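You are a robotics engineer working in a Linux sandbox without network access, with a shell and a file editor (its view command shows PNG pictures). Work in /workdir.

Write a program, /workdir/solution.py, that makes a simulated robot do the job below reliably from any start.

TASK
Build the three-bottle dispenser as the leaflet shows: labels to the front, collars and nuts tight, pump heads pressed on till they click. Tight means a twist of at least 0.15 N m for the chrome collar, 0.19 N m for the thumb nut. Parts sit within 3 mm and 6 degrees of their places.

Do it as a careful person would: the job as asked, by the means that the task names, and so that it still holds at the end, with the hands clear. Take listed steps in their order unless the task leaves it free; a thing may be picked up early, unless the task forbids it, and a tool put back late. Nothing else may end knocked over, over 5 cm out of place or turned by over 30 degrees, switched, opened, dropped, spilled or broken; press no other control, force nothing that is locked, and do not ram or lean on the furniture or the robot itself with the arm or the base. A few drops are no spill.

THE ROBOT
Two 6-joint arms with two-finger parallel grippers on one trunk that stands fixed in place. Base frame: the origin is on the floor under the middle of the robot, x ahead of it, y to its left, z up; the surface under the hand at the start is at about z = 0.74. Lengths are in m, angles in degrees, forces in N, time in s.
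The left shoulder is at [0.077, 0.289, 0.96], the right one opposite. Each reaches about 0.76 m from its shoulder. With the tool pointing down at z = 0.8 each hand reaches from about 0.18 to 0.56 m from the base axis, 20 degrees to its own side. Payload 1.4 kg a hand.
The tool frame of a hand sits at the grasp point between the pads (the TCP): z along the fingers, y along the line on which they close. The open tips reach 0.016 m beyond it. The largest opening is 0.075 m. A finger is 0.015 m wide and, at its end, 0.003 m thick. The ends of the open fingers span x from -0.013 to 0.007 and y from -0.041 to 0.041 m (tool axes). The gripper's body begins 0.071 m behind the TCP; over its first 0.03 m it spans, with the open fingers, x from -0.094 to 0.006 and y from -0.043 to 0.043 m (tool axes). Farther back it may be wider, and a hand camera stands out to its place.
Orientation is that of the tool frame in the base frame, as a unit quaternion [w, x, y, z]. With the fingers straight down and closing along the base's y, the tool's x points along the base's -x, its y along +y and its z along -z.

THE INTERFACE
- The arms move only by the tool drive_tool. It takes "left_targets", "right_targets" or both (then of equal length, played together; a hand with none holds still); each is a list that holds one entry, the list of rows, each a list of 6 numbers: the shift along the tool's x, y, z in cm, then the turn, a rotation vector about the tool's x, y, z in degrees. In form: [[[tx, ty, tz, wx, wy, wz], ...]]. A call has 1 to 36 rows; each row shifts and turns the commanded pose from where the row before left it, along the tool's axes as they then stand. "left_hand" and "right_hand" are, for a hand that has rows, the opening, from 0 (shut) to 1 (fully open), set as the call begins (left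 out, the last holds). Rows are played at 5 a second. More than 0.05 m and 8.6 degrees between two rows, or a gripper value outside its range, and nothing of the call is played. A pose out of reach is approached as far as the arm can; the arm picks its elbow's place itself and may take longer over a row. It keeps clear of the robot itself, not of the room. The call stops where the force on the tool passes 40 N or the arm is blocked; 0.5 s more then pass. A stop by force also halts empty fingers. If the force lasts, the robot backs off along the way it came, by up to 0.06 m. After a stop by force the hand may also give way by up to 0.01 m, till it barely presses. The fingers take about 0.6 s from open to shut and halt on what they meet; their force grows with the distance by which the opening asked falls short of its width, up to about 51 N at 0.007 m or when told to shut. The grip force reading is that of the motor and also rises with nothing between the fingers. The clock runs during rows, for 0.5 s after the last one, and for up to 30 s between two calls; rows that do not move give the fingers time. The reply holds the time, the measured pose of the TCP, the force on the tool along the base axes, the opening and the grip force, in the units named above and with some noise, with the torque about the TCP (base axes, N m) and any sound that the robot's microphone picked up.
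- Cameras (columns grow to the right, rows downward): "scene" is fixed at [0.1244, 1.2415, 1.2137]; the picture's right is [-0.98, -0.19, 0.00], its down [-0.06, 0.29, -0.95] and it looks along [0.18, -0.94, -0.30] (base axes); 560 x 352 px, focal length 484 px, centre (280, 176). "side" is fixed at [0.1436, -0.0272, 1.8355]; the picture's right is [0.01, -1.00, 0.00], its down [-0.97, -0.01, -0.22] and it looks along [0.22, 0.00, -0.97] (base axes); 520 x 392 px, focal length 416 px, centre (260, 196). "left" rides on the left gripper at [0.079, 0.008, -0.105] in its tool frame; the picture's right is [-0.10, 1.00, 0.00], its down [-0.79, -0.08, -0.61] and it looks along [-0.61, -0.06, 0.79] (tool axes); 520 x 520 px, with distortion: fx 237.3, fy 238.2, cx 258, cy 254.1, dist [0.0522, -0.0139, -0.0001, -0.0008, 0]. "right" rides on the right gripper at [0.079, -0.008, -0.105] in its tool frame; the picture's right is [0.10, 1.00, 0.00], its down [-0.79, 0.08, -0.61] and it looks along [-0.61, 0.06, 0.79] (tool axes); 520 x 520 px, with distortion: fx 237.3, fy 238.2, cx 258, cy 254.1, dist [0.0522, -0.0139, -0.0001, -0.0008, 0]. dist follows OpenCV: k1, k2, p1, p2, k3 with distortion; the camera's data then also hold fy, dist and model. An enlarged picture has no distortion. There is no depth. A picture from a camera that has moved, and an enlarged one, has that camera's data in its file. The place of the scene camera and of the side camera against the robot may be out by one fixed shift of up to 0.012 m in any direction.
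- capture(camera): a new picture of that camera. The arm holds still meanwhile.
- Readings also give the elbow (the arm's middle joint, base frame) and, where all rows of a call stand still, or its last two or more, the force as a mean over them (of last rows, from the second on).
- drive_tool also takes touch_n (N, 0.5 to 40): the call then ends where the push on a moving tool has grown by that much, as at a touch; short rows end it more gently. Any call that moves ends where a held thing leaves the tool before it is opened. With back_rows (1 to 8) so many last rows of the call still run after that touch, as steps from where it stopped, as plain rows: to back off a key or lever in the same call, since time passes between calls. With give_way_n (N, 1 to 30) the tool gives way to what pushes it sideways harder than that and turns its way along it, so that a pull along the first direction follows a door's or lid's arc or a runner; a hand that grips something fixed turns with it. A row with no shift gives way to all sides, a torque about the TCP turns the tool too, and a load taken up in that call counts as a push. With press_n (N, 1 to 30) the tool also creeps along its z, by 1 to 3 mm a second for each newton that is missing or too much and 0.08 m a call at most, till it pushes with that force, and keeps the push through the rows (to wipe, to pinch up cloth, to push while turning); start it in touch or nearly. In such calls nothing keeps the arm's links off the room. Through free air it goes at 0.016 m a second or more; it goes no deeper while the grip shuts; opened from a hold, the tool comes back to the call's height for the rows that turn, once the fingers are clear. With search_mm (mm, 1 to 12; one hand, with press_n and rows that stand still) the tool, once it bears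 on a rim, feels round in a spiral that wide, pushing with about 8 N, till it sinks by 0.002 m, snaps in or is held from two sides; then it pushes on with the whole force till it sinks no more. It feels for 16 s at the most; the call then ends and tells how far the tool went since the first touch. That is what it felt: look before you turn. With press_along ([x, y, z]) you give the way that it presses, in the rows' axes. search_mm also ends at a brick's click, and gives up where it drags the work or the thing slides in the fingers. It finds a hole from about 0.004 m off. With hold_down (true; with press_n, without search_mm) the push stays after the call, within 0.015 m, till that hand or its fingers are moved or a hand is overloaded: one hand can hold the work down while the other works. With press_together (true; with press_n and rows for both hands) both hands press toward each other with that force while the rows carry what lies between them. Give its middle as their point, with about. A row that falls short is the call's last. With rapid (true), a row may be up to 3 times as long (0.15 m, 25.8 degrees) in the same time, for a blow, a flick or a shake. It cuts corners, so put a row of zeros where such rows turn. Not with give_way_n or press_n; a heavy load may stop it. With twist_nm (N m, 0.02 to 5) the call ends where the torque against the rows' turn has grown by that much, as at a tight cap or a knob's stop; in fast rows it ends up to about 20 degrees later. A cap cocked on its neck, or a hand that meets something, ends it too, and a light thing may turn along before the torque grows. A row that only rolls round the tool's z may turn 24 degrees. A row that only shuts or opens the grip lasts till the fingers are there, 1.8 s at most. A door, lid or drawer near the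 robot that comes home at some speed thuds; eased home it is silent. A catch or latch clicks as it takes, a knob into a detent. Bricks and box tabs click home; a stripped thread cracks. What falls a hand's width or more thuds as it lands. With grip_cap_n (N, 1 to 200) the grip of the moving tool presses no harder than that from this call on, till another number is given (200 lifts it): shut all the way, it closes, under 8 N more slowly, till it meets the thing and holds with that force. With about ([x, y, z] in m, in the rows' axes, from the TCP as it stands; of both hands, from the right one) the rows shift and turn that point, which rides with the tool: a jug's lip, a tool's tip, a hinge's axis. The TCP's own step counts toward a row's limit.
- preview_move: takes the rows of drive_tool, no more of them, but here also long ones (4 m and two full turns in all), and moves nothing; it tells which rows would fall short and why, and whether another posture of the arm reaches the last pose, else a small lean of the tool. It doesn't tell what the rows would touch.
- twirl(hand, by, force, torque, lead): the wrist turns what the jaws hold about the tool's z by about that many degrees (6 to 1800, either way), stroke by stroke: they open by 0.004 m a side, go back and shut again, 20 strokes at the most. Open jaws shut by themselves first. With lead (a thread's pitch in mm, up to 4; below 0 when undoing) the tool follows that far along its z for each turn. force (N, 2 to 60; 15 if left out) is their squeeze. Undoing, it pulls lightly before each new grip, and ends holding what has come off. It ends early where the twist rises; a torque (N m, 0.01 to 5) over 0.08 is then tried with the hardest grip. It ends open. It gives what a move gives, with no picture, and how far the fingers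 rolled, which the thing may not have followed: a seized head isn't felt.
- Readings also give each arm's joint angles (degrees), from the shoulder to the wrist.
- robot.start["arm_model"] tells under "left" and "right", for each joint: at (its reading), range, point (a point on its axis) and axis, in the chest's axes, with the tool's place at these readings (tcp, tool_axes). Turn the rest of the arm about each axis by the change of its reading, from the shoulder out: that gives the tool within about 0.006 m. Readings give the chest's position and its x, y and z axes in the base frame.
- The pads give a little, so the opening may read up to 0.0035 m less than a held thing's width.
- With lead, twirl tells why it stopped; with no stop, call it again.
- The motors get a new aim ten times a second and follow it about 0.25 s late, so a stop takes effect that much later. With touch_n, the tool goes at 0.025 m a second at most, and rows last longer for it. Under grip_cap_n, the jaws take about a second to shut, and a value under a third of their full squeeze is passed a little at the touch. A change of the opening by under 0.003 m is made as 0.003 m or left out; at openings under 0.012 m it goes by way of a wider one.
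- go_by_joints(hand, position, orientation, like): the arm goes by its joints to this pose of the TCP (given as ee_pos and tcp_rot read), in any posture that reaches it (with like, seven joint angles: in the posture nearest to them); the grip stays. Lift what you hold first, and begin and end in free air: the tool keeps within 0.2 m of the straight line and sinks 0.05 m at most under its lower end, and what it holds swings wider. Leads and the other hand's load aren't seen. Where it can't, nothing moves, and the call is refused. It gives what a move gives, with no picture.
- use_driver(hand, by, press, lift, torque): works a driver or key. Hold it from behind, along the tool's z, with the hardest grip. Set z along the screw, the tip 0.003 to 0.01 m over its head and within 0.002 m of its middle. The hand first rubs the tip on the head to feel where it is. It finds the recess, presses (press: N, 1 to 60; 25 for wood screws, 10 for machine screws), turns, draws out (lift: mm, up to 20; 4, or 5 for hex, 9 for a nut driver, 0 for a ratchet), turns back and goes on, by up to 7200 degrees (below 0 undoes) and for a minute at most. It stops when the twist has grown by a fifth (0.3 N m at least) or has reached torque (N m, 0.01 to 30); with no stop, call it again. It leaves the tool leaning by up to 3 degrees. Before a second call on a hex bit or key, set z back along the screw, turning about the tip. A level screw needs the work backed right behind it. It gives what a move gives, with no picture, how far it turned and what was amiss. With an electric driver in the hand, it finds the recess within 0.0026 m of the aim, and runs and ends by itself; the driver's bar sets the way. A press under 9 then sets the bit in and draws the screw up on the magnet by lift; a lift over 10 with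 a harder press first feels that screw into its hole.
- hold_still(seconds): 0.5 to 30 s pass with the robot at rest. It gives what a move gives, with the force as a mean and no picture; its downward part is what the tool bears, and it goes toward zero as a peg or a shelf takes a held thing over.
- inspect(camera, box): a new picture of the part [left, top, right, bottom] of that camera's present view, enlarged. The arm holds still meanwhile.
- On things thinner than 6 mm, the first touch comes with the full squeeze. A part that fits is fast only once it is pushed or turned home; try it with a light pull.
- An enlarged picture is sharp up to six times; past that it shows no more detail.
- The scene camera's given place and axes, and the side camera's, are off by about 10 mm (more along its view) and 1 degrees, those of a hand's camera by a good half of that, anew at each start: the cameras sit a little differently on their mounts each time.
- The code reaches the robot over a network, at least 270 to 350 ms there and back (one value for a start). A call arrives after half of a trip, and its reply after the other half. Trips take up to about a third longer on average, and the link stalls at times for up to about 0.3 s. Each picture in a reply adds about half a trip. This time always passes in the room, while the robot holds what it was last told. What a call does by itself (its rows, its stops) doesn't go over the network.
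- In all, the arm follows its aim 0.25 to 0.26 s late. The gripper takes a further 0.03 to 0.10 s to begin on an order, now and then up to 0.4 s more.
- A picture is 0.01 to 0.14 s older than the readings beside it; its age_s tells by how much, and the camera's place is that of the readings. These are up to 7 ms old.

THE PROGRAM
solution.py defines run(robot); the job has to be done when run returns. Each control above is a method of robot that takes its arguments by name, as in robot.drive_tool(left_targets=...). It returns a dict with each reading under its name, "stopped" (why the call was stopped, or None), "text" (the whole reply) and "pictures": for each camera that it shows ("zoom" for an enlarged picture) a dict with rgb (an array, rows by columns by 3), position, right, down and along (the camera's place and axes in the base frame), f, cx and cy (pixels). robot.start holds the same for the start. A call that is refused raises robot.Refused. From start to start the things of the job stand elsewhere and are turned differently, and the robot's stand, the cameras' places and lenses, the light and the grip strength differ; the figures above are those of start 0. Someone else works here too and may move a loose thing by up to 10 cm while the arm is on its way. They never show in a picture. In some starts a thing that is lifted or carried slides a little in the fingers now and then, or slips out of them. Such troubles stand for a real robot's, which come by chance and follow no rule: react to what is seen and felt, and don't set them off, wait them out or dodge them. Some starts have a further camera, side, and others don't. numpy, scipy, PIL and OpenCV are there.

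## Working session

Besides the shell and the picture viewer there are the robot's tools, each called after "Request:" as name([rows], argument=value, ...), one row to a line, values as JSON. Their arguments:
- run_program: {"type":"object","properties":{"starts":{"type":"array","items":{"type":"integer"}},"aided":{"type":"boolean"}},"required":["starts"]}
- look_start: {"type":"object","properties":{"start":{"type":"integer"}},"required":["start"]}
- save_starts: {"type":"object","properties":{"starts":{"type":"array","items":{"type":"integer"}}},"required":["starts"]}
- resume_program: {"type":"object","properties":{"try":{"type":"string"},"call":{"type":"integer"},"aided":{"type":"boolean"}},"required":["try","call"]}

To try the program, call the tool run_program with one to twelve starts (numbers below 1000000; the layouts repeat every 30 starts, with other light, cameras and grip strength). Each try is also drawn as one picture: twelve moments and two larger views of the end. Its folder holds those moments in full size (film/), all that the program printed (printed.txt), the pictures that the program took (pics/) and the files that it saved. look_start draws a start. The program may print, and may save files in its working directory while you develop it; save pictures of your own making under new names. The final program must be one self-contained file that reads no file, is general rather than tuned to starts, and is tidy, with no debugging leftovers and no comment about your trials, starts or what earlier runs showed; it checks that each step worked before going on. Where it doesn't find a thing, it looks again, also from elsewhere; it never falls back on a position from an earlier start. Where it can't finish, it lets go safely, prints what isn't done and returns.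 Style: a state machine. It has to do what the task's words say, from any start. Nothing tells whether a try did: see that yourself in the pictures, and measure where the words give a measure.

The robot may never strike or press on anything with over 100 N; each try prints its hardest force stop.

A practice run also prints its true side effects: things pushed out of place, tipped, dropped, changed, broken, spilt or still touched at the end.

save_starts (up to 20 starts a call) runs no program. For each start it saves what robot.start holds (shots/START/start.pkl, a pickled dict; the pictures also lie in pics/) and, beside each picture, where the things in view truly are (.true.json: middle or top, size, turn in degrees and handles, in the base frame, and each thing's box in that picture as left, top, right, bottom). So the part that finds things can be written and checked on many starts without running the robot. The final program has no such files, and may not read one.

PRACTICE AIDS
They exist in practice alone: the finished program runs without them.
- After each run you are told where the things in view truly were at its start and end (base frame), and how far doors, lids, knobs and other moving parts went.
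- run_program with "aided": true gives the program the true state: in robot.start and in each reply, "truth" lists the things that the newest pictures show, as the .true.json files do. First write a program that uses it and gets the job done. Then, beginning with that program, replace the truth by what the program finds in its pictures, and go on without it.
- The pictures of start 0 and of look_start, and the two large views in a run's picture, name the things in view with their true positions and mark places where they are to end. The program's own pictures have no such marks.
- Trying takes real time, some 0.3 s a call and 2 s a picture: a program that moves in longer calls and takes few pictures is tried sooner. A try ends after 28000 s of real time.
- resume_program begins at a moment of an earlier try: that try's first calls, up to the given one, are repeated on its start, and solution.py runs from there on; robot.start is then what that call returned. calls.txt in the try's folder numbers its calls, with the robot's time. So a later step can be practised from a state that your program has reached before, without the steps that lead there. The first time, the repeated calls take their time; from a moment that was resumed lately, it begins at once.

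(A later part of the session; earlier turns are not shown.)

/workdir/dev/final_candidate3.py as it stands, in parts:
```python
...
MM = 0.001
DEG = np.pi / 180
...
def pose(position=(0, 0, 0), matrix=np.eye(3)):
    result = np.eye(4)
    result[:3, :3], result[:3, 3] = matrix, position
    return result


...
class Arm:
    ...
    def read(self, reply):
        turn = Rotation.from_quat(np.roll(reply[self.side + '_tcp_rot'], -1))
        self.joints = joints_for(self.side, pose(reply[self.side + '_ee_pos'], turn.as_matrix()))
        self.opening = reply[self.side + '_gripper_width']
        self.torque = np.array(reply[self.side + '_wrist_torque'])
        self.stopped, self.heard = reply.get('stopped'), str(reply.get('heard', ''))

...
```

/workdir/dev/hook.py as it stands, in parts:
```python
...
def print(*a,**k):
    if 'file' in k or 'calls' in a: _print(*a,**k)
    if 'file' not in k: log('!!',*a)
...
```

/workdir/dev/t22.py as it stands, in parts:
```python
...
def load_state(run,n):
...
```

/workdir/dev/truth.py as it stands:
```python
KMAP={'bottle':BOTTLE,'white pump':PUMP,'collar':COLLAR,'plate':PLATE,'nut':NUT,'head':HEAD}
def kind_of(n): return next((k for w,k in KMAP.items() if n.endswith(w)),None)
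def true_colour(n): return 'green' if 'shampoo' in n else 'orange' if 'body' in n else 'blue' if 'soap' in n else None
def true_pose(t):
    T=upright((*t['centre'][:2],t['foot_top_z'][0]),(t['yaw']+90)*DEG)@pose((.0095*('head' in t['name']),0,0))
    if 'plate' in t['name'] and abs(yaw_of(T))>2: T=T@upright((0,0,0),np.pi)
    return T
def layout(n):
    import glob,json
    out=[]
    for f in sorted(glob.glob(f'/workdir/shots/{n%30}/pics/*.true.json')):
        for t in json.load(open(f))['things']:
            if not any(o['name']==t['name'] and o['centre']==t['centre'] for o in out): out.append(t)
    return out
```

```bash
cd /workdir && cat src/40_kinematics.py src/50_arm.py
```

```text
# ---------------------------------------------------------------------------- kinematics

SHOULDERS = {'left': np.array([0.06, 0.3, 0.96]), 'right': np.array([0.06, -0.3, 0.96])}
JOINT_AXES = np.array([[0, 0, 1], [0, 1, 0], [0, 1, 0], [0, 1, 0], [-1, 0, 0], [0, 0, -1]], float)
JOINT_POINTS = np.array([[0, 0, 0], [0.02, 0, 0], [0.02, 0, 0.264], [0.265, 0, 0.324],
                         [0.265, 0, 0.25], [0.265, 0, 0.25]])
JOINT_ZERO = np.array([0, 0, 90, 90, 0, 0]) * DEG
TOOL_AT_ZERO = pose((0.221, 0, 0.0837), hand_axes(0, 0))
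JOINT_LOW = np.array([-120, -60, 27, -80, -75, -114]) * DEG
JOINT_HIGH = np.array([120, 114, 168, 86, 75, 114]) * DEG
UPPER_ARM, FOREARM, FOREARM_BEND = 0.264, np.hypot(0.245, 0.06), np.arctan2(0.06, 0.245)


def forward(side, joints):
    frame = pose(SHOULDERS[side])
    for axis, point, angle in zip(JOINT_AXES, JOINT_POINTS, joints - JOINT_ZERO):
        frame = frame @ about(point, axis * angle)
    return frame @ TOOL_AT_ZERO


def joints_for(side, tool):
    """The joint angles for a tool pose; out of reach, the elbow comes out straight."""
    wrist = carry(tool, (-0.044, 0, -0.1663)) - SHOULDERS[side]
    base = np.arctan2(wrist[1], wrist[0])
    axes = rotation(-UP * base) @ tool[:3, :3]
    swing, pitch = np.arcsin(np.clip(-axes[1, 2], -1, 1)), np.arctan2(axes[0, 2], -axes[2, 2])
    out = np.hypot(*wrist[:2]) - 0.02 - 0.074 * np.sin(pitch)
    high = wrist[2] + 0.074 * np.cos(pitch)
    bend = np.arccos(np.clip((out ** 2 + high ** 2 - UPPER_ARM ** 2 - FOREARM ** 2)
                             / (2 * UPPER_ARM * FOREARM), -1, 1))
    shoulder = np.arctan2(out, high) - np.arctan2(FOREARM * np.sin(bend),
                                                  UPPER_ARM + FOREARM * np.cos(bend))
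    elbow = bend + FOREARM_BEND
    roll = np.arctan2(*(hand_axes(0, pitch, -swing).T @ axes)[1::-1, 0])
    return np.array([base, shoulder, elbow, np.pi - pitch - shoulder - elbow, swing, roll])


def bending(joints):
    """Rough moments of the arm's weight about its joints, in N m."""
    upper = np.sin(joints[1])
    fore = np.sin(joints[1] + joints[2] - FOREARM_BEND)
    hand = np.sin(joints[1:4].sum())
    wrist = 1.6 * hand * np.cos(joints[4]) - 0.25 * np.cos(joints[1:4].sum()) * np.cos(joints[5])
    elbow = wrist + 5 * fore
    return np.array([0, elbow + 8.5 * upper, elbow, wrist,
                     -0.4 * np.sin(joints[4]) + 0.25 * np.sin(joints[5]), 0])


class Calibration:
    """Where a hand's camera truly is, given what the motors read. A Kalman filter learns the
    joints' offsets and sag, the seat of the arm and of the camera, and the joints' play, which
    only holds near the last posture."""

    OFFSET, SAG, BASE, MOUNT, PLAY = (slice(6 * i, 6 * i + 6) for i in range(5))
    DOUBT = np.r_[np.array([1, 1, 1, 2.5, 2, 2]) * DEG,
                  np.array([0, 0.08, 0.1, 0.6, 0.6, 0]) * DEG,
                  0.03, 0.03, 0.008, 0.6 * DEG, 0.8 * DEG, 3 * DEG,
                  [5 * MM] * 3, [1.2 * DEG] * 3,
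                  np.array([0.22, 0.1, 0.1, 0.2, 0.2, 0.2]) * DEG]

    def __init__(self, side, mount):
        self.side, self.mount = side, mount
        self.values = np.zeros(30)
        self.covariance = np.diag(self.DOUBT ** 2)
        self.posture = np.zeros(6)

    def nearness(self, joints):
        return np.exp(-(np.linalg.norm(joints - self.posture) / (40 * DEG)) ** 2)

    def seat(self, values):
        shoulder = pose(SHOULDERS[self.side])
        return shoulder @ step(values[self.BASE]) @ inverse(shoulder)

    def error(self, joints, values):
        return (values[self.OFFSET] + values[self.SAG] * bending(joints)
                + values[self.PLAY] * self.nearness(joints))

    def tool(self, joints, values=None):
        values = self.values if values is None else values
        return self.seat(values) @ forward(self.side, joints + self.error(joints, values))

    def camera(self, joints, values=None):
        values = self.values if values is None else values
        return self.tool(joints, values) @ self.mount @ step(values[self.MOUNT])

    def joints(self, tool):
        """What the motors read when the tool truly has this pose."""
        true = joints_for(self.side, inverse(self.seat(self.values)) @ tool)
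        return true - self.error(true - self.error(true, self.values), self.values)

    def moved_to(self, joints):
        """A copy for a look from this posture, where the play is unknown again."""
        moved, keep = copy.copy(self), np.ones(30)
        keep[self.PLAY] = 0
        moved.values, moved.posture = self.values * keep, joints
        moved.covariance = (self.covariance * np.outer(keep, keep)
                            + np.diag((1 - keep) * self.DOUBT ** 2))
        return moved

    def slopes(self, pivot):
        """How the world seems to shift, and to turn about the pivot, with each value."""
        camera, centre = self.camera(self.posture), pose(pivot)
        return np.array([twist_of(inverse(centre) @ camera @ inverse(
            self.camera(self.posture, self.values + unit * 1e-5)) @ centre) / 1e-5
            for unit in np.eye(30)]).T

    def learn(self, slopes, twist, information):
        expected = slopes @ self.covariance @ slopes.T
        gain = self.covariance @ slopes.T @ np.linalg.inv(expected)
        left = np.linalg.inv(np.linalg.inv(expected) + information)
        self.values = self.values + gain @ twist
        self.covariance = self.covariance - gain @ (expected - left) @ gain.T

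    def learn_fingertips(self, views, opening):
        """Sets the camera right against the fingers. They stand still in these pictures while
        what lies behind them changes. Returns whether they were made out."""
        view, light = views[0], np.max([view.light.max(2) for view in views], 0)
        tips = np.array([(FINGERTIP + (0, opening / 2, 0)) * (1, side, 1) for side in (-1, 1)])

        def expected(values):
            view.pose = self.mount @ step(values[self.MOUNT])
            return view.project(tips).ravel()

        found = [fingertip(light, pixel, inward, view.scale(tips[0]))
                 for pixel, inward in zip(expected(self.values).reshape(2, 2), (1, -1))]
        if any(pixel is None for pixel in found):
            return False
        slopes = np.array([expected(self.values + unit * 1e-5) - expected(self.values)
                           for unit in np.eye(30)]).T / 1e-5
        gain = self.covariance @ slopes.T @ np.linalg.inv(
            slopes @ self.covariance @ slopes.T + np.eye(4) * (0.15 * MM * view.scale(tips[0])) ** 2)
        self.values = self.values + gain @ (np.ravel(found) - expected(self.values))
        self.covariance = self.covariance - gain @ slopes @ self.covariance
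        return True
# ---------------------------------------------------------------------------------- arms

RUN_UP = np.array([1.1, 0, 0, 0, 1.4, 1.4]) * DEG
RISE = 0.012


class Trouble(Exception):
    """A step did not work as it should."""


def strain(joints):
    """Grows as joints near their limits, and is infinite beyond them."""
    room = np.minimum(joints - JOINT_LOW, JOINT_HIGH - joints)
    return np.exp(-room / (10 * DEG)).sum() if room.min() > 2 * DEG else np.inf


def within_limits(joints):
    """The nearest posture that the arm can take. Stretched out, it keeps pointing the same way."""
    low, high = JOINT_LOW + 2 * DEG, JOINT_HIGH - 2 * DEG
    return np.clip(joints + max(low[2] - joints[2], 0) * np.array([0, -0.5, 1, -0.5, 0, 0]), low, high)


class Arm:
    """Moves a hand to true poses, making up for the calibration."""

    def __init__(self, robot, side):
        self.robot, self.side = robot, side
        self.read(robot.start)
        self.aim = self.joints      # the posture that was asked for last
        self.troubled = []          # the tool's poses of grasps that went wrong
        self.lens = View(robot.start['pictures'][side])
        self.calibration = Calibration(side, inverse(forward(side, self.joints)) @ self.lens.pose)
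        grey = sample(self.lens.rgb, self.lens.project(carry(self.tool, GREY_PATCH))).mean(0) + 1
        self.lens.cast = grey / grey.mean() / HAND_TINT

    def read(self, reply):
        turn = Rotation.from_quat(np.roll(reply[self.side + '_tcp_rot'], -1))
        self.joints = joints_for(self.side, pose(reply[self.side + '_ee_pos'], turn.as_matrix()))
        self.opening = reply[self.side + '_gripper_width']
        self.torque = np.array(reply[self.side + '_wrist_torque'])
        self.stopped, self.heard = reply.get('stopped'), str(reply.get('heard', ''))

    @property
    def tool(self):
        return self.calibration.tool(self.joints)

    @property
    def azimuth(self):
        return np.arctan2(-self.tool[0, 1], self.tool[1, 1])

    def posture(self, tool):
        return self.calibration.joints(tool)

    def distrust(self, tool):
        """Grows for a pose like those in which this hand had trouble."""
        turns = [np.linalg.norm(rotation_vector(inverse(tool) @ other))
                 for other in self.troubled if distance(tool, other) < 0.03]
        return sum(3 * np.exp(-(turn / (15 * DEG)) ** 2) for turn in turns)

    def follow(self, path, opening=None, rest=2, **options):
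        """Plays a list of postures and rests for some rows. Returns whether it was stopped."""
        path, pace = [self.aim, *path], 2.9 if options.get('rapid') else 1
        tools = [forward(self.side, self.aim)]
        for joints in path[1:]:
            tools += line_between(tools[-1], forward(self.side, joints), pace * 0.048, pace * 8.5 * DEG)
        rows = [(twist_of(inverse(last) @ tool) / np.repeat([0.01, DEG], 3)).tolist()
                for last, tool in zip(tools, tools[1:])] + [[0.0] * 6] * rest
        if opening is not None:
            options[self.side + '_hand'] = float(min(opening / FULL_OPENING, 1))
        for first in range(0, len(rows), 36):
            options[self.side + '_targets'] = [rows[first:first + 36]]
            self.read(self.robot.drive_tool(**options))
            if self.stopped:
                break
        self.aim = self.joints if self.stopped or 'press_n' in options else path[-1]
        return bool(self.stopped)

    def line(self, start, goal, stride):
        tools = line_between(start, goal, stride, 5 * DEG)
        return [within_limits(self.posture(tool)) for tool in tools]

    def move(self, goal, stride=0.012, **options):
        """Goes straight to a pose. Returns whether it was stopped."""
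        return self.follow(self.line(self.calibration.tool(self.aim), goal, stride), **options)

    def arrive(self, goal, rise=RISE, way=None, opening=None):
        """Comes down to a pose from above, always by the same run-up of the joints, so that their
        friction and play come out the same each time. way leads to the top of the descent."""
        top = lifted(goal, rise)
        if way is None:
            way = self.line(self.calibration.tool(self.aim), top, 0.015)
        path = way[:-1] + [way[-1] - RUN_UP / 2] + [way[-1] - RUN_UP] * 2 + [way[-1]]
        if self.follow(path + self.line(top, goal, 0.008), opening):
            raise Trouble('the %s hand did not arrive (%s)' % (self.side, self.stopped))
        self.aim = self.joints

    def nudge(self, goal):
        """Corrects the pose by a small step, which adds to those before it until the joints give."""
        self.aim = self.joints
        self.move(goal, rest=3)

    def press(self, force, seconds, path=(), **options):
        """Pushes straight down, also along a path."""
        lower = forward(self.side, self.posture(lifted(self.tool, -0.03)))
        way = carry(inverse(forward(self.side, self.joints)), lower[:3, 3])
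        self.follow(path, rest=int(5 * seconds), press_n=force,
                    press_along=(way / np.linalg.norm(way)).tolist(), **options)

    def grip(self, opening, force=200):
        self.follow([], opening, rest=5 if opening == 0 else 2, grip_cap_n=force)

    def holds(self, width):
        return abs(self.opening - width) < 4 * MM

    def window(self, points):
        """The square of the camera's picture that holds these points."""
        self.lens.pose = self.calibration.camera(self.joints)
        pixels, size = self.lens.project(points), self.lens.size.min()
        half = np.clip(np.ptp(pixels, axis=0).max() * 0.56 + 10, size / 12, size / 2 - 1)
        middle = np.clip((pixels.min(0) + pixels.max(0)) / 2, half, size - half)
        return np.r_[middle - half, middle + half].astype(int).tolist()

    def look(self, points=None, window=None):
        """A picture from the hand's camera: all of it, or enlarged on the points or the window."""
        if points is None and window is None:
            view = View(self.robot.capture(camera=self.side)['pictures'][self.side])
        else:
            reply = self.robot.inspect(camera=self.side, box=window or self.window(points))
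            view = View(reply['pictures']['zoom'])
        self.joints = joints_for(self.side, view.pose @ inverse(self.calibration.mount))
        view.pose, view.cast = self.calibration.camera(self.joints), self.lens.cast
        view.hand = hand_solids(self.tool, self.opening)
        return view
```

```bash
cd /workdir && ls runs | tail -14 && cat dev/t62.py && cat dev/t22.py && cat dev/hook.py && cat dev/exp_full.py && cat build.py
```

```text
032_start69
032_start70
032_start74
033_start61
033_start62
033_start64
033_start65
033_start68
033_start71
033_start72
033_start75
034_start72
035_start72
036_start72
exec(open('/workdir/dev/t22.py').read().split("if __name__")[0])
run=sys.argv[1];b=load_state(run,244);U=np.repeat([MM,DEG],3)
class Comp:
    def __init__(s,ts):s.ts=ts;s.solids=[]
    def outline(s,eye):
        out=[]
        for t in s.ts:
            o=t.shape.outline(carry(inverse(t.pose),eye));o=np.c_[carry(t.pose,o[:,:3]),o[:,3:]@t.pose[:3,:3].T]
            o=o[~hidden(eye,o[:,:3],[(x.pose,x.shape.solids) for x in s.ts if x is not t])]
            out.append(o if t is b.stand else o[::2])
        return np.vstack(out)
S=Comp([b.stand,*b.built,b.plan.thing]);P=b.plan.goal[:3,3]
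for n in [int(f[-8:-4]) for f in sorted(glob.glob('/workdir/runs/%s/v/*.pkl'%run))]:
    v=load_view(run,n);a=b.arms[v.side=='right'];q=a.posture(v.d['tool'])
    fs=[Fit(v,S,pose((x*MM,y*MM,0)),np.array([4*MM]*3+[1.5*DEG]*3),[],P) for x in (0,10,20) for y in (-6,2)]
    f=max(fs,key=lambda f:f.quality*f.count)
    for _ in range(2): f=Fit(v,S,f.pose,np.array([2*MM]*3+[1.5*DEG]*3),[],P)
    tw=twist_of(pose(-P)@f.pose@pose(P));print(n,v.side,(q/DEG).round(),'q%.2f'%f.quality,f.count,(tw/U).round(1))
exec(open('/workdir/dev/lib.py').read())
import time
src=open('/workdir/dev/hook.py').read()
def load_state(run,n):
    st=pickle.load(open('/workdir/runs/%s/s/start.pkl'%run,'rb'))
    class Un(pickle.Unpickler):
        def persistent_load(s,i):
            if i=='robot':return None
            k,v=i.split(':')
            if k=='view':return View(st[v]) if v else None
            if k=='hold':K=globals()[v.split('.')[0]];return (K.holds+PINCHES[K])[int(v.split('.')[1])]
            if k=='shape':return globals()[v] if v.isupper() else globals()[v.upper()].shape
            return globals()[v]
    return Un(open('/workdir/runs/%s/s/%04d.pkl'%(run,n),'rb')).load()
def states(run,name):
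    return [int(l.split()[2][1:]) for l in open('/workdir/runs/%s/dev.log'%run) if l.startswith('== '+name+' ')]
if __name__=='__main__':
  for run in sys.argv[1:]:
    for n in states(run,'bring')[:15]:
        b=load_state(run,n)
        if b.state!='bring': continue
        b.follow_load();t0=time.time();arm=b.arm
        down=max(0,b.load.pose[2,3]-b.plan.origin[2,3]-b.load.kind.draw);arm.aim=arm.posture(lifted(arm.tool,-down))
        try: p=route(arm,lifted(b.aim(b.plan.drop+.006),RISE),hand_points(arm.opening),carry(b.held,b.load.kind.points),b.things(b.load))
        except Trouble as e: print(run,n,b.load.kind.name,e);continue
        P=np.array([(arm.calibration.tool(j)@b.held)[:3,3] for j in p])
        print(n,b.load.kind.name,'%.1fs'%(time.time()-t0),' '.join('%d'%z for z in (P[:,2]-TABLE)/MM),'gap %.0f'%(min(t.gap(carry(arm.calibration.tool(j),np.vstack([hand_points(arm.opening),carry(b.held,b.load.kind.points)]))) for j in p for t in b.things(b.load))/MM))

# ============================== DEV HOOK ==============================
import pickle,io,os,sys,time,traceback,json
np.set_printoptions(precision=1,suppress=True,linewidth=200)
exec(open('/workdir/dev/truth.py').read())
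U6=np.r_[[MM]*3,[DEG]*3]
class Dev: n=0;pic=0;t=0;truth=[];builder=None;last=None;logf=None;tag='';quiet=False
def log(*a):
    if Dev.logf is None: Dev.logf=open('dev.log','w')
    print(*a,file=Dev.logf,flush=True)
class Spy:
    def __init__(s,robot): s.r=robot;s.start=robot.start;s.Refused=robot.Refused;s.note(robot.start)
    def note(s,r):
        Dev.t=r.get('time',Dev.t)
        if 'truth' in r: Dev.truth=r['truth']
    def __getattr__(s,name):
        def call(**kw):
            r=getattr(s.r,name)(**kw);Dev.n+=1;s.note(r)
            if 'left_ee_pos' in r:
                Dev.last=r
                h=kw.get('hand') or ('left' if 'left_targets' in kw else 'right')
                rows=np.array(kw.get(h+'_targets',[[[0]*6]])[0])
                extra=' '.join('%s=%.3g'%(k.split('_')[0] if 'hand' not in k else 'open',v) for k,v in kw.items() if 'targets' not in k and isinstance(v,(int,float)))
                new={k:v for k,v in r.items() if k not in('stopped','time','text','pictures','truth','chest position','chest axes') and not k.startswith(('left','right','stopped'))}
                odd=[l for l in r['text'].split('\n') if l.split(':')[0] not in r and l.strip()]
                log(' #%d %.0fs %s n%d'%(Dev.n,Dev.t,h[0],len(rows)),rows[:,:3].sum(0)*10,extra,'F',np.array(r.get(h+'_mean force',r[h+'_force'])),'T',r[h+'_wrist_torque'],'w%.1f f%.0f'%(r[h+'_gripper_width']*1e3,r[h+'_finger_force']),(r['stopped'] or '').split(';')[0].replace(' (%s hand)'%h,'')[8:],new or '',' / '.join(odd)[:300])
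            return r
        return call
def shape_name(sh):
    for k in KMAP.values():
        if k.shape is sh: return k.name
    return next(k for k,v in globals().items() if v is sh)
def overlay(v,fits=(),sc=1):
    im=cv2.resize(v.rgb,None,fx=sc,fy=sc,interpolation=cv2.INTER_CUBIC)
    for f in fits:
        if f.quality>0:
            for u,m in zip(v.project(carry(f.pose,f.local)),f.matched):
                if abs(u).max()<5000: cv2.circle(im,tuple(np.round(((u+.5)*sc-.5)*16).astype(int)),14,(0,255,255) if m else (255,0,0),-1,cv2.LINE_AA,4)
    return im
_view=View.__init__
def _v(s,p): _view(s,p);s.n=Dev.n;s.fits=[]
View.__init__=_v
_look=Arm.look
def _l(s,*a,**k):
    v=_look(s,*a,**k);os.makedirs('v',exist_ok=True);cv2.imwrite('v/%04d.png'%v.n,v.rgb[...,::-1]);dumpview(v);return v
Arm.look=_l
def dumpview(v):
    pickle.dump(dict(pose=v.pose,focal=v.focal,centre=v.centre,dist=v.dist,tool=v.hand[0][0] if v.hand else None,opening=np.linalg.norm(v.hand[1][0][:3,3]-v.hand[2][0][:3,3]) if v.hand else 0,truth=Dev.truth,state=Dev.tag,
        fits=[dict(shape=shape_name(f.shape),guess=f.guess,spread=f.spread,pivot=f.pivot,pose=f.pose,quality=f.quality,others=[(T,next((shape_name(t.shape) for t in Dev.builder.things() if t.shape.solids is s),None)) for T,s in f.others]) for f in v.fits]),open('v/%04d.pkl'%v.n,'wb'))
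def versus_truth(name,T):
    c=[(np.linalg.norm(true_pose(t)[:3,3]-T[:3,3]),i) for i,t in enumerate(Dev.truth) if (kind_of(t['name']) or Dev).__dict__.get('name')==name]
    if not c or min(c)[0]>.03: return ''
    t=Dev.truth[min(c)[1]];P=true_pose(t)
    return 'vs truth %s yaw %.0f (tilt %s)'%((T[:3,3]-P[:3,3])/MM,wrap(yaw_of(T)-yaw_of(P))/DEG if name in('bottle','head','plate') else 0,t['tilt'])
_fit=Fit.__init__
def _f(s,view,*a,**k):
    _fit(s,view,*a,**k)
    if Dev.quiet: return
    if sys._getframe(1).f_code.co_name=='fit_after':
        Dev.slides+=1
        if Dev.slides==1: Dev.best=s.quality
        elif s.quality<Dev.best+.07: return
        else: Dev.best=s.quality-.07+1e-3;log('  slide:')
    view.fits.append(s);name=shape_name(s.shape);st=Dev.builder.stand
    log('  v%d %s q%.2f n%d sh%.2f d'%(view.n,name,s.quality,s.count,s.share),getattr(s,'twist',np.zeros(6))/U6,'at',carry(inverse(st.pose),s.pose[:3,3])/MM if st else '','tilt%.1f yaw%.1f'%(tilt_of(s.pose)/DEG,yaw_of(s.pose)/DEG),versus_truth(name,s.pose))
    os.makedirs('v',exist_ok=True);cv2.imwrite('v/%04d.jpg'%view.n,overlay(view,view.fits)[...,::-1]);dumpview(view)
Fit.__init__=_f
_tips=Calibration.learn_fingertips
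def _t(s,v,o):
    ok=_tips(s,v,o);log('  tips',ok,carry(inverse(step(s.values[s.MOUNT]))@inverse(s.mount),FINGERTIP)/MM);return ok
Calibration.learn_fingertips=_t
class P(pickle.Pickler):
    def persistent_id(s,o):
        if isinstance(o,Spy): return 'robot'
        if isinstance(o,Shape): return 'shape:'+shape_name(o)
        if isinstance(o,View): return 'view:'+('left' if o is Dev.builder.arms[0].lens else 'right' if o is Dev.builder.arms[1].lens else '')
        if o is FINGERTIPS: return 'g:FINGERTIPS'
        if isinstance(o,Hold): return next('hold:%s.%d'%(k.name.upper(),(k.holds+PINCHES[k]).index(o)) for k in KINDS if o in k.holds+PINCHES[k])
        if isinstance(o,Kind): return 'g:'+o.name.upper()
        if isinstance(o,type) and globals().get(o.__name__) is o and o.__module__==Builder.__module__: return 'g:'+o.__name__
def restore(f,robot,n):
    st=pickle.load(open(os.path.dirname(f)+'/start.pkl','rb'))
    class Un(pickle.Unpickler):
        def persistent_load(s,i):
            if i=='robot':return robot
            k,v=i.split(':')
            if k=='view':return View(st[v]) if v else None
            if k=='hold':K=globals()[v.split('.')[0]];return (K.holds+PINCHES[K])[int(v.split('.')[1])]
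            if k=='shape':return globals()[v] if v.isupper() else globals()[v.upper()].shape
            return globals()[v]
    return Un(open(f,'rb')).load(),st
_spot=spot_parts
def spot_parts(scan,*a):
    Dev.quiet=True
    try: r=_spot(scan,*a)
    finally: Dev.quiet=False
    if r: log('  v%d found'%scan.view.n,[(t.kind.name,t.colour or '',round(t.merit),(t.pose[:2,3]/MM).round().tolist(),round(tilt_of(t.pose)/DEG)) for t in r])
    return r
_check=Bench.check_load
def _c(s,*a):
    Dev.slides=0
    return _check(s,*a)
Bench.check_load=_c
_print=print
def print(*a,**k):
    if 'file' in k or 'calls' in a: _print(*a,**k)
    if 'file' not in k: log('!!',*a)
def run(robot):
    robot=Spy(robot);os.makedirs('s',exist_ok=True)
    if RESUME:
        b,st=restore('/workdir/runs/%s/s/%04d.pkl'%RESUME,robot,RESUME[1]);Dev.n=RESUME[1]
    else: b=Builder(robot);st={h:robot.start['pictures'][h] for h in SHOULDERS}
    pickle.dump(st,open('s/start.pkl','wb'));Dev.builder=b;t0=time.time()
    try:
        while b.state:
            with open('s/%04d.pkl'%Dev.n,'wb') as f:P(f).dump(b)
            j=b.job;Dev.tag=str(b.state)
            log('== %s @%d %.0fs real%.0f'%(b.state,Dev.n,Dev.t,time.time()-t0),*((j.kind.name,round(j.along*1e3)) if j else ()),*(('%s pitch/roll %s az%.0f'%(b.plan.arm.side,b.plan.hold.leans[b.plan.row]/DEG,AZIMUTHS[b.plan.column]/DEG),'seat' if b.plan.seated else 'STOPOVER','cost%.1f'%b.plan.cost) if b.state=='approach' else ()))
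            if experiment(b): break
            b.advance()
    except Exception: log(traceback.format_exc());print(traceback.format_exc()[-600:])
    print('calls',Dev.n,'time',Dev.t,'real %.0f'%(time.time()-t0))
def experiment(b): return Dev.t>4200
import glob,sys
src='\n\n\n'.join(open(f).read().strip('\n') for f in sorted(glob.glob('/workdir/src/*.py')))+'\n'
if sys.argv[1:2]!=['final']:
    r=(sys.argv[1],int(sys.argv[2])) if len(sys.argv)>2 else None
    src+='RESUME=%r\n'%(r,)+open('/workdir/dev/hook.py').read()+open('/workdir/dev/exp.py').read()
compile(src,'solution.py','exec');open('/workdir/solution.py','w').write(src);print(len(src.split('\n')),'lines')
```

```bash
cd /workdir && tail -60 solution.py
```

```text
        if o is FINGERTIPS: return 'g:FINGERTIPS'
        if isinstance(o,Hold): return next('hold:%s.%d'%(k.name.upper(),(k.holds+PINCHES[k]).index(o)) for k in KINDS if o in k.holds+PINCHES[k])
        if isinstance(o,Kind): return 'g:'+o.name.upper()
        if isinstance(o,type) and globals().get(o.__name__) is o and o.__module__==Builder.__module__: return 'g:'+o.__name__
def restore(f,robot,n):
    st=pickle.load(open(os.path.dirname(f)+'/start.pkl','rb'))
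    class Un(pickle.Unpickler):
        def persistent_load(s,i):
            if i=='robot':return robot
            k,v=i.split(':')
            if k=='view':return View(st[v]) if v else None
            if k=='hold':K=globals()[v.split('.')[0]];return (K.holds+PINCHES[K])[int(v.split('.')[1])]
            if k=='shape':return globals()[v] if v.isupper() else globals()[v.upper()].shape
            return globals()[v]
    return Un(open(f,'rb')).load(),st
_spot=spot_parts
def spot_parts(scan,*a):
    Dev.quiet=True
    try: r=_spot(scan,*a)
    finally: Dev.quiet=False
    if r: log('  v%d found'%scan.view.n,[(t.kind.name,t.colour or '',round(t.merit),(t.pose[:2,3]/MM).round().tolist(),round(tilt_of(t.pose)/DEG)) for t in r])
    return r
_check=Bench.check_load
def _c(s,*a):
    Dev.slides=0
    return _check(s,*a)
Bench.check_load=_c
_print=print
def print(*a,**k):
    if 'file' in k or 'calls' in a: _print(*a,**k)
    if 'file' not in k: log('!!',*a)
def run(robot):
    robot=Spy(robot);os.makedirs('s',exist_ok=True)
    if RESUME:
        b,st=restore('/workdir/runs/%s/s/%04d.pkl'%RESUME,robot,RESUME[1]);Dev.n=RESUME[1]
    else: b=Builder(robot);st={h:robot.start['pictures'][h] for h in SHOULDERS}
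    pickle.dump(st,open('s/start.pkl','wb'));Dev.builder=b;t0=time.time()
    try:
        while b.state:
            with open('s/%04d.pkl'%Dev.n,'wb') as f:P(f).dump(b)
            j=b.job;Dev.tag=str(b.state)
            log('== %s @%d %.0fs real%.0f'%(b.state,Dev.n,Dev.t,time.time()-t0),*((j.kind.name,round(j.along*1e3)) if j else ()),*(('%s pitch/roll %s az%.0f'%(b.plan.arm.side,b.plan.hold.leans[b.plan.row]/DEG,AZIMUTHS[b.plan.column]/DEG),'seat' if b.plan.seated else 'STOPOVER','cost%.1f'%b.plan.cost) if b.state=='approach' else ()))
            if experiment(b): break
            b.advance()
    except Exception: log(traceback.format_exc());print(traceback.format_exc()[-600:])
    print('calls',Dev.n,'time',Dev.t,'real %.0f'%(time.time()-t0))
def experiment(b):
    a=b.arm;r=b.robot
    a.grip(.07);a.move(lifted(a.tool,.04))
    def go(q):
        q=np.array(q)*DEG;a.follow(list(np.linspace(a.aim,q,8)),rest=3);a.look();log(a.joints/DEG,Dev.last[a.side+'_joint angles'])
    go([44.7,53,36,69,-30,-68]);go([44.7,53,36,69,0,0]);log(Dev.last['text'])
    log(r.r.preview_move(right_targets=[[[0,0,0,0,0,0]]])['text'])
    go([60.2,46.9,47.3,69.6,2,-63.9]);go([60.2,53,36,69.6,2,-63.9]);go([44.7,33,76,49,0,0])
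    T=forward('right',np.array([44.7,53,36,69,0,0])*DEG)
    a.read(r.go_by_joints(hand='right',position=T[:3,3].tolist(),orientation=np.roll(Rotation.from_matrix(T[:3,:3]).as_quat(),1).tolist()));a.aim=a.joints;a.look();log(a.joints/DEG)
    go([44.7,33,76,49,0,0]);go([44.7,53,36,69,0,0]);go([44.7,33,76,49,0,0])
    b.use(b.arms[0]);a=b.arm
    go([-25,23,76,59,0,0]);go([-25,53,36,79,0,0]);go([-25,58,26,84,0,0])
    return True
```

```bash
cd /workdir && cat > dev/t63.py <<'E'
exec(open('/workdir/dev/t22.py').read().split("if __name__")[0])
seen={}
for d in sorted(glob.glob('/workdir/runs/0[23]*_start*'),reverse=True):
    run=d.split('/')[-1];s=int(run.split('start')[1])
    if s%30 in seen or int(run[:3])<28 or int(run[:3])>33: continue
    try:
        n=sorted(glob.glob(d+'/s/[0-9]*.pkl'));n=int(n[len(n)//3][-8:-4]);b=load_state(run,n)
    except Exception as e: continue
    seen[s%30]=(run,[(a.calibration.values[:6]/DEG).round(1).tolist()+(a.calibration.values[12:15]/MM).round().tolist() for a in b.arms],(b.stand.pose[:2,3]).round(2))
for k in sorted(seen): print(k,*seen[k])
E
python3 dev/t63.py; python3 dev/t62.py 035_start72; python3 dev/t62.py 036_start72
```

```text
0 032_start60 [[0.0, -0.7, -0.4, -2.0, 0.7, 0.3, -17.0, 11.0, -3.0], [0.1, 0.3, -0.2, -1.9, -0.6, -1.8, -11.0, 12.0, 0.0]] [0.37 0.06]
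1 033_start61 [[0.0, 0.2, 0.2, -0.3, -1.2, -0.5, -2.0, -13.0, 0.0], [0.1, 0.0, -0.0, 1.6, 1.2, 3.2, 5.0, -15.0, -1.0]] [0.52 0.04]
2 033_start62 [[0.1, 0.3, 0.5, -3.3, -0.3, 0.7, -28.0, 12.0, 2.0], [0.1, -0.2, 0.1, -0.1, 1.4, -2.8, -10.0, 14.0, 0.0]] [0.51 0.07]
3 032_start63 [[-0.1, -0.2, 0.3, 2.3, -0.3, -0.6, 13.0, -22.0, -2.0], [-0.1, -0.3, -0.0, 1.3, -1.1, -0.1, 5.0, -22.0, -2.0]] [ 0.42 -0.02]
4 033_start64 [[-0.4, -0.3, -0.2, 1.9, 0.5, -4.0, 24.0, 15.0, -4.0], [-0.3, -0.3, 0.1, -0.3, 1.1, 2.6, -16.0, 12.0, -1.0]] [0.43 0.09]
5 033_start65 [[-0.2, -0.5, 0.3, 1.9, -0.2, -1.9, 19.0, -2.0, -2.0], [-0.1, -0.5, 0.3, -3.3, -0.5, -2.4, -17.0, -2.0, 1.0]] [0.42 0.04]
6 032_start66 [[-0.1, -0.3, -0.3, -2.7, -2.0, -0.1, -28.0, 5.0, 2.0], [0.0, -0.0, -0.1, 1.5, -1.0, -1.9, -12.0, 6.0, -1.0]] [0.35 0.01]
7 032_start67 [[-0.0, -0.2, 0.0, 3.2, -0.9, 0.0, 21.0, -13.0, -2.0], [0.1, 0.2, -0.2, 0.9, -0.3, 1.6, 18.0, -16.0, -2.0]] [ 0.48 -0.01]
8 033_start68 [[0.3, -0.0, 0.4, -1.3, 1.4, 1.8, -16.0, -21.0, 1.0], [0.3, -0.7, 0.3, -1.3, 1.3, 1.0, 9.0, -21.0, -0.0]] [0.47 0.05]
9 032_start69 [[-0.1, -0.4, -0.3, -1.4, 0.6, -1.9, 8.0, 28.0, -0.0], [-0.2, -0.4, 0.3, 1.3, -0.5, 3.4, 8.0, 23.0, -1.0]] [0.38 0.12]
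10 032_start70 [[0.1, -0.5, 0.2, -0.9, 0.8, 0.9, -7.0, -6.0, 0.0], [0.1, -0.4, 0.5, 1.4, -0.4, 0.7, 12.0, -8.0, -1.0]] [ 0.47 -0.  ]
11 033_start71 [[0.0, -0.4, 0.5, -3.0, -1.4, 0.9, -22.0, -8.0, 2.0], [0.1, -0.2, 0.1, 1.0, 1.2, -2.4, 3.0, -4.0, 1.0]] [0.46 0.05]
12 033_start72 [[-0.0, -0.2, -0.4, -1.4, 0.9, -0.7, -14.0, 27.0, -2.0], [-0.1, 0.1, 0.4, 4.5, 2.4, -0.4, 4.0, 29.0, -3.0]] [0.41 0.07]
13 029_start13 [[-0.1, 0.5, 0.1, 0.6, 1.5, -1.1, 27.0, 3.0, 0.0], [-0.1, -0.2, 0.5, 1.6, -0.6, 1.6, 21.0, 1.0, 0.0]] [0.44 0.1 ]
14 032_start74 [[-0.2, -0.6, -0.1, -0.3, -1.4, -2.0, -6.0, 9.0, -2.0], [-0.0, -0.2, 0.4, 1.3, 2.5, -4.5, -10.0, 15.0, -0.0]] [0.41 0.1 ]
15 033_start75 [[-0.2, -0.2, 0.5, -0.7, -2.0, -2.6, 5.0, 14.0, 1.0], [-0.1, -0.2, 0.3, 0.0, 2.0, -0.1, -10.0, 15.0, 0.0]] [ 0.52 -0.05]
16 031_start46 [[-0.4, -0.3, 0.1, 1.3, 2.3, -4.4, 51.0, 17.0, -2.0], [-0.4, -0.1, -0.1, 2.4, -0.6, 1.0, 9.0, 12.0, -2.0]] [ 0.44 -0.01]
17 028_start17 [[0.3, -1.1, 0.2, -0.9, 0.2, 2.6, -15.0, -21.0, -2.0], [0.3, 0.0, 0.4, 1.7, -1.2, -2.7, 29.0, -15.0, 0.0]] [0.42 0.05]
18 030_start18 [[-0.3, -0.3, -0.2, 0.4, 1.4, -3.1, 24.0, 28.0, -3.0], [-0.2, 0.0, 0.0, 1.4, 0.2, -4.2, -2.0, 27.0, -2.0]] [0.43 0.06]
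19 030_start19 [[-0.2, -0.3, 0.0, -1.9, -0.8, -2.4, -15.0, 24.0, -1.0], [-0.1, 0.0, 0.2, -0.1, 1.0, 0.9, -19.0, 22.0, 1.0]] [0.46 0.11]
248 right [ 45.  52.  40.  66. -30. -68.] q0.54 162 [15.6  0.2 -1.3  0.2 -1.1 -0.9]
250 right [ 38.  51.  41.  66. -30. -68.] q0.60 255 [16.3 -3.2  5.1  1.5 -0.2 -0.6]
252 right [ 31.  51.  42.  65. -30. -68.] q0.56 275 [16.  -3.   2.5  0.7 -0.2 -0.7]
254 right [ 24.  50.  43.  65. -30. -68.] q0.59 281 [14.9 -2.3  2.5  0.4 -0.  -0.7]
256 right [ 24.  50.  44.  64. -30. -89.] q0.70 360 [14.8 -3.2  2.8  0.1 -0.9 -0.6]
258 right [ 24.  50.  43.  65. -15. -89.] q0.76 289 [14.9 -4.4  2.2 -0.6 -1.7 -0.6]
260 right [ 24.  50.  42.  51. -29. -89.] q0.62 192 [12.5 -0.7 -0.2  0.7 -2.7 -0.9]
262 right [ 24.  42.  60.  55. -29. -89.] q0.68 348 [ 5.1 -2.4  1.4  0.  -0.4 -0.2]
264 right [ 24.  33.  78.  47. -29. -89.] q0.61 308 [ 0.2 -1.1  0.3  0.  -0.3  0. ]
266 right [ 35.  32.  79.  46. -29. -67.] q0.55 289 [ 0.  -1.1  3.3  1.2  0.8  0.8]
268 right [ 45.  33.  78.  46. -29. -67.] q0.63 190 [-0.7  0.7  0.2 -0.3  0.4  0.4]
270 right [ 45.  42.  59.  56. -29. -67.] q0.54 177 [ 0.3  2.6 -1.6 -0.2  0.1  0.3]
272 right [ 45.  46.  50.  60. -29. -68.] q0.56 177 [ 5.9  3.4 -2.8 -0.1 -0.6 -0.2]
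274 right [ 45.  51.  41.  65. -15. -68.] q0.61 301 [12.9 -2.4  2.8  1.   0.2 -0.2]
276 right [ 45.  51.  40.  66.  -0. -68.] q0.60 370 [13.8 -3.5  1.5  0.4 -0.2 -0.7]
278 right [45. 52. 40. 66.  0.  0.] q0.62 419 [13.1 -2.   2.2 -0.  -0.4 -0.5]
248 right [ 45.  52.  41.  66. -30. -68.] q0.57 169 [14.9  0.  -0.7  0.  -1.3 -0.7]
250 right [45. 51. 40. 66. -0.  0.] q0.60 399 [14.7 -3.6  1.8 -0.1 -0.4 -0.7]
252 right [ 60.  47.  49.  68.   2. -63.] q0.73 428 [ 0.9  0.1  0.4 -0.4  0.2  0.1]
254 right [ 60.  52.  38.  67.   2. -63.] q0.70 296 [ 8.9  0.2  0.7 -0.7  0.1 -0.2]
256 right [45. 33. 78. 47.  1.  0.] q0.67 491 [ 0.7 -1.   0.5  0.1  0.1 -0. ]
258 right [45. 53. 36. 69.  0. -0.] q0.61 411 [15.3 -2.3  2.5  0.  -0.5 -0.6]
260 right [45. 34. 76. 51.  0.  0.] q0.68 497 [ 1.1 -1.3  1.   0.1  0.4  0.1]
262 right [45. 54. 34. 71. -0. -0.] q0.61 426 [17.  -2.1  2.4  0.1 -0.6 -0.7]
264 right [45. 34. 75. 52. -0.  0.] q0.69 507 [ 1.1 -1.   0.9  0.1  0.2  0.1]
267 left [-25.  22.  77.  59.   0.   0.] q0.66 463 [-0.8 -0.2  0.4  0.3 -0.   0.1]
269 left [-25.  51.  38.  77.   0.   0.] q0.61 273 [ 0.7  1.2 -1.6 -0.5  0.8  0.1]
271 left [-25.  56.  29.  82.   0.   0.] q0.67 247 [-0.6  2.2 -0.2 -0.4  0.8  0.3]
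```

```bash
cd /workdir && sed -n 150,298p src/60_world.py && cat dev/lib.py
```

```text
        return carry(self.pose, self.kind.middle + scale * (self.kind.points - self.kind.middle))

    def encloses(self, points):
        local = carry(inverse(self.pose), points)
        return np.any([solid.gap(local) < 0 for solid in self.shape.solids], 0)

    def gap(self, points):
        """The least distance to the points; infinite if they are all far off."""
        local = carry(inverse(self.pose), points)
        local = local[((local > self.low - 0.04) & (local < self.high + 0.04)).all(1)]
        return min(solid.gap(local).min(initial=np.inf) for solid in self.shape.solids)


def part(kind, frame, colour=None):
    return Thing(kind.shape, frame, kind, colour)


def crowding(points, things, scale):
    """Grows as the points come within some times scale of things or of the table."""
    gaps = np.array([thing.gap(points) for thing in things] + [points[:, 2].min() - TABLE + 2 * MM])
    return np.exp(-gaps / scale).sum() + HOPELESS * np.sum(gaps < 0.5 * MM)


def grasps(kind, hold, frame):
    """The tool's poses, by lean and azimuth, for holding a part at this pose. They are raised
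    where a fingertip would meet the table."""
    tools, spread = frame @ hold.tools, hold.opening / 2
    tips = np.array(box_corners((-5.5 * MM, 6 * MM), (-spread, spread), (16 * MM,)))
    lowest = (tools[..., 2, :3] @ tips.T).min(-1) + tools[..., 2, 3]
    ground = carry(frame, kind.points)[:, 2].min()
    ground = min(ground, ground - kind.foot, key=lambda height: abs(height - TABLE))
    tools[..., 2, 3] += np.maximum(min(ground, TABLE + 3 * MM) + 0.7 * MM - lowest, 0)
    return tools


def viewpoint(target, axes, forward_angle, side_angle, reach):
    """The tool's pose from which its camera sees the target at these angles from the fingers."""
    sight = np.array([-np.tan(forward_angle), np.tan(side_angle), 1])
    return pose(target - axes @ (EYE + reach * sight / np.linalg.norm(sight)), axes)


class Relief:
    """How high the table and the things on it reach, with a margin all round."""

    CELL = 4 * MM
    GRID = np.moveaxis(np.mgrid[-0.1:0.9:CELL, -0.9:0.9:CELL], 0, 2)

    def __init__(self, things, margin):
        self.heights = np.full(self.GRID.shape[:2], TABLE + margin)
        for thing in things:
            corners, back = thing.corners(), inverse(thing.pose)
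            cells = tuple(map(slice, self.cell(corners.min(0) - 2 * margin),
                              self.cell(corners.max(0) + 2 * margin) + 1))
            floor = np.insert(self.GRID[cells].reshape(-1, 2), 2, 0, axis=1)
            for solid in thing.shape.solids:
                free = solid.entry(carry(back, UP * 1000), carry(back, floor), margin)
                self.heights[cells] = np.maximum(
                    self.heights[cells], 1000 * (1 - free).reshape(self.heights[cells].shape))

    def cell(self, points):
        index = np.round((points[..., :2] - self.GRID[0, 0]) / self.CELL).astype(int)
        return np.clip(index, 0, np.array(self.heights.shape) - 1)

    def lift(self, points):
        """How much higher the points have to be (or may be lower) to be clear."""
        return (self.heights[tuple(self.cell(points).T)] - points[:, 2]).max()


def paced(side, stops):
    """Postures through these stops (the first left out), one for each row, at an even pace."""
    dense = np.vstack([np.linspace(*pair, 4, endpoint=False) for pair in zip(stops, stops[1:])]
                      + [stops[-1]])
    tools = [forward(side, joints) for joints in dense]
    moves = np.array([twist_of(inverse(last) @ tool) for last, tool in zip(tools, tools[1:])])
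    rows = np.r_[0, np.cumsum(np.maximum(np.linalg.norm(moves[:, :3], axis=1) / 0.025,
                                         np.linalg.norm(moves[:, 3:], axis=1) / (5.5 * DEG)))]
    times = np.linspace(0, rows[-1], int(rows[-1]) + 2)[1:]
    return list(np.array([np.interp(times, rows, angles) for angles in dense.T]).T)


def cheapest_chain(costs, first, last):
    """The nodes along the cheapest way through a graph."""
    before, chain = dijkstra(costs, indices=first, return_predecessors=True)[1], [last]
    while before[chain[0]] >= 0:
        chain.insert(0, before[chain[0]])
    return chain


def detour(arm, direct, points, load, things):
    """Clear poses of the tool along a direct way or in lanes beside it, round or over things.
    A load is kept low over the table wherever there is room."""
    relief = Relief(things, 0.014 if len(load) else 0.02)
    heading = np.arctan2(*(direct[-1] - direct[0])[1::-1, 3])
    lanes = [pose(rotation(UP * heading)[:, 1] * 0.025 * lane) for lane in range(-7, 8)]
    tools = np.array([lane @ tool for tool in direct for lane in lanes])
    lifts = np.array([relief.lift(carry(tool, points)) for tool in tools])
    tools[:, 2, 3] += lifts if len(load) else np.maximum(lifts, 0)
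    heights = np.array([carry(tool, load)[:, 2].min() - TABLE if len(load) else 0 for tool in tools])
    rises = ndimage.maximum_filter(tools[:, 2, 3].reshape(-1, len(lanes)), 3).ravel() - tools[:, 2, 3]
    strains = np.minimum([max(strain(arm.posture(lifted(tool, height))) for height in {0, rise})
                          for tool, rise in zip(tools, rises)], 300)
    grid = np.argwhere(np.ones((len(direct), len(lanes))))
    steps = tools[:, None, :3, 3] - tools[:, :3, 3]
    costs = ((np.hypot(steps[..., 0], steps[..., 1]) + np.abs(steps[..., 2]) + 2 * MM)
             * (1 + (heights[:, None] + heights) / 0.06) + 0.02 * strains)
    costs[np.abs(grid[:, None] - grid).max(2) != 1] = 0
    return tools[cheapest_chain(costs, len(lanes) // 2, len(tools) - 1 - len(lanes) // 2)]


def route(arm, goal, hand, load, things):
    """The postures that take the hand to a pose. hand and load are points in the tool's frame."""
    points, ends = np.vstack([hand, load]), [arm.aim, arm.posture(goal)]
    direct = [arm.calibration.tool(joints) for joints in [arm.aim] + paced(arm.side, ends)]
    tools = detour(arm, direct, points, load, things)
    tools[:, 2, 3] = ndimage.maximum_filter1d(tools[:, 2, 3], 3)
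    tools[[0, -1], 2, 3] = np.maximum(tools[[0, -1], 2, 3], (direct[0][2, 3], goal[2, 3]))
    legs = zip([direct[0], *tools], [*tools, goal])
    stops = [joints for start, end in legs for joints in arm.line(start, end, 0.03)]
    path = paced(arm.side, [ends[0], *stops[:-1], ends[1]])
    if any(crowding(carry(arm.calibration.tool(joints), points), things, MM) >= HOPELESS
           for joints in path[1:]):
        raise Trouble('no clear way for the %s hand' % arm.side)
    return path


def lookouts(arm, target, things, reach=0.3, pitch=40, seed=0):
    """Clear poses of the tool from which its camera sees the target."""
    random, found = np.random.default_rng(seed), []
    heading = np.arctan2(*(target - SHOULDERS[arm.side])[1::-1])
    for _ in range(300):
        azimuth, lean, roll, ahead, aside = random.uniform(
            (-85, 0, -15, 0, -15), (85, pitch, 15, 18, 15)) * DEG
        tool = viewpoint(target, hand_axes(heading + azimuth, lean, roll), ahead, aside,
                         reach + random.uniform(-0.04, 0.04))
        if (strain(arm.posture(tool)) < 0.7
                and crowding(carry(tool, OPEN_HAND), things, 10 * MM) < 0.2):
            found.append(tool)
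    return found


def varied(arm, tools, count):
    """Some of these poses: a middling one, then those with the most unlike postures."""
    if not tools:
        return []
    postures = np.array([arm.posture(tool) for tool in tools])
    chosen = [np.linalg.norm(postures - postures.mean(0), axis=1).argmin()]
    while len(chosen) < min(count, len(tools)):
        chosen.append(np.linalg.norm(postures[:, None] - postures[chosen], axis=2).min(1).argmax())
    return [tools[index] for index in chosen[:1] + sorted(chosen[1:], key=lambda i: postures[i, 5])]
import glob,pickle,sys,json
for _f in sorted(glob.glob('/workdir/src/*.py')): exec(compile(open(_f).read(),_f,'exec'))
np.set_printoptions(precision=2,suppress=True,linewidth=170)
def overlay(v,fits=(),sc=1,pts=None):
    im=cv2.resize(v.rgb,None,fx=sc,fy=sc,interpolation=cv2.INTER_CUBIC)
    def dot(u,c):
        if abs(u).max()<5000: cv2.circle(im,tuple(np.round(((u+.5)*sc-.5)*16).astype(int)),16,c,-1,cv2.LINE_AA,4)
    for f in fits:
        if f.quality>0:
            for u,m in zip(v.project(carry(f.pose,f.local)),f.matched): dot(u,(0,255,255) if m else (255,0,0))
    if pts is not None:
        for u in v.project(pts): dot(u,(255,0,255))
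    return im
def save(f,ims,cols):
    h=max(i.shape[0] for i in ims);w=max(i.shape[1] for i in ims);M=np.zeros((h*((len(ims)+cols-1)//cols),w*cols,3),np.uint8)
    for k,i in enumerate(ims): M[k//cols*h:k//cols*h+i.shape[0],k%cols*w:k%cols*w+i.shape[1]]=i
    cv2.imwrite(f,M[...,::-1])
def load_view(run,n):
    d=pickle.load(open('/workdir/runs/%s/v/%04d.pkl'%(run,n),'rb'));P=d['pose']
    v=View(dict(right=P[:3,0],down=P[:3,1],along=P[:3,2],position=P[:3,3],f=d['focal'][0],fy=d['focal'][1],cx=d['centre'][0]+.5,cy=d['centre'][1]+.5,dist=d['dist'],rgb=cv2.imread('/workdir/runs/%s/v/%04d.png'%(run,n))[...,::-1]))
    v.hand=hand_solids(d['tool'],d['opening']) if d['tool'] is not None else [];v.d=d;v.n=n
    if d['tool'] is not None:
        side='left' if (inverse(d['tool'])@P)[0,0]<0 else 'right';L=View(pickle.load(open('/workdir/runs/%s/s/start.pkl'%run,'rb'))[side]);L.pose=inverse(d['tool'])@P
        g=sample(L.rgb,L.project(GREY_PATCH)).mean(0)+1;v.cast=g/g.mean();v.side=side
    return v
exec(open('/workdir/dev/truth.py').read())
```

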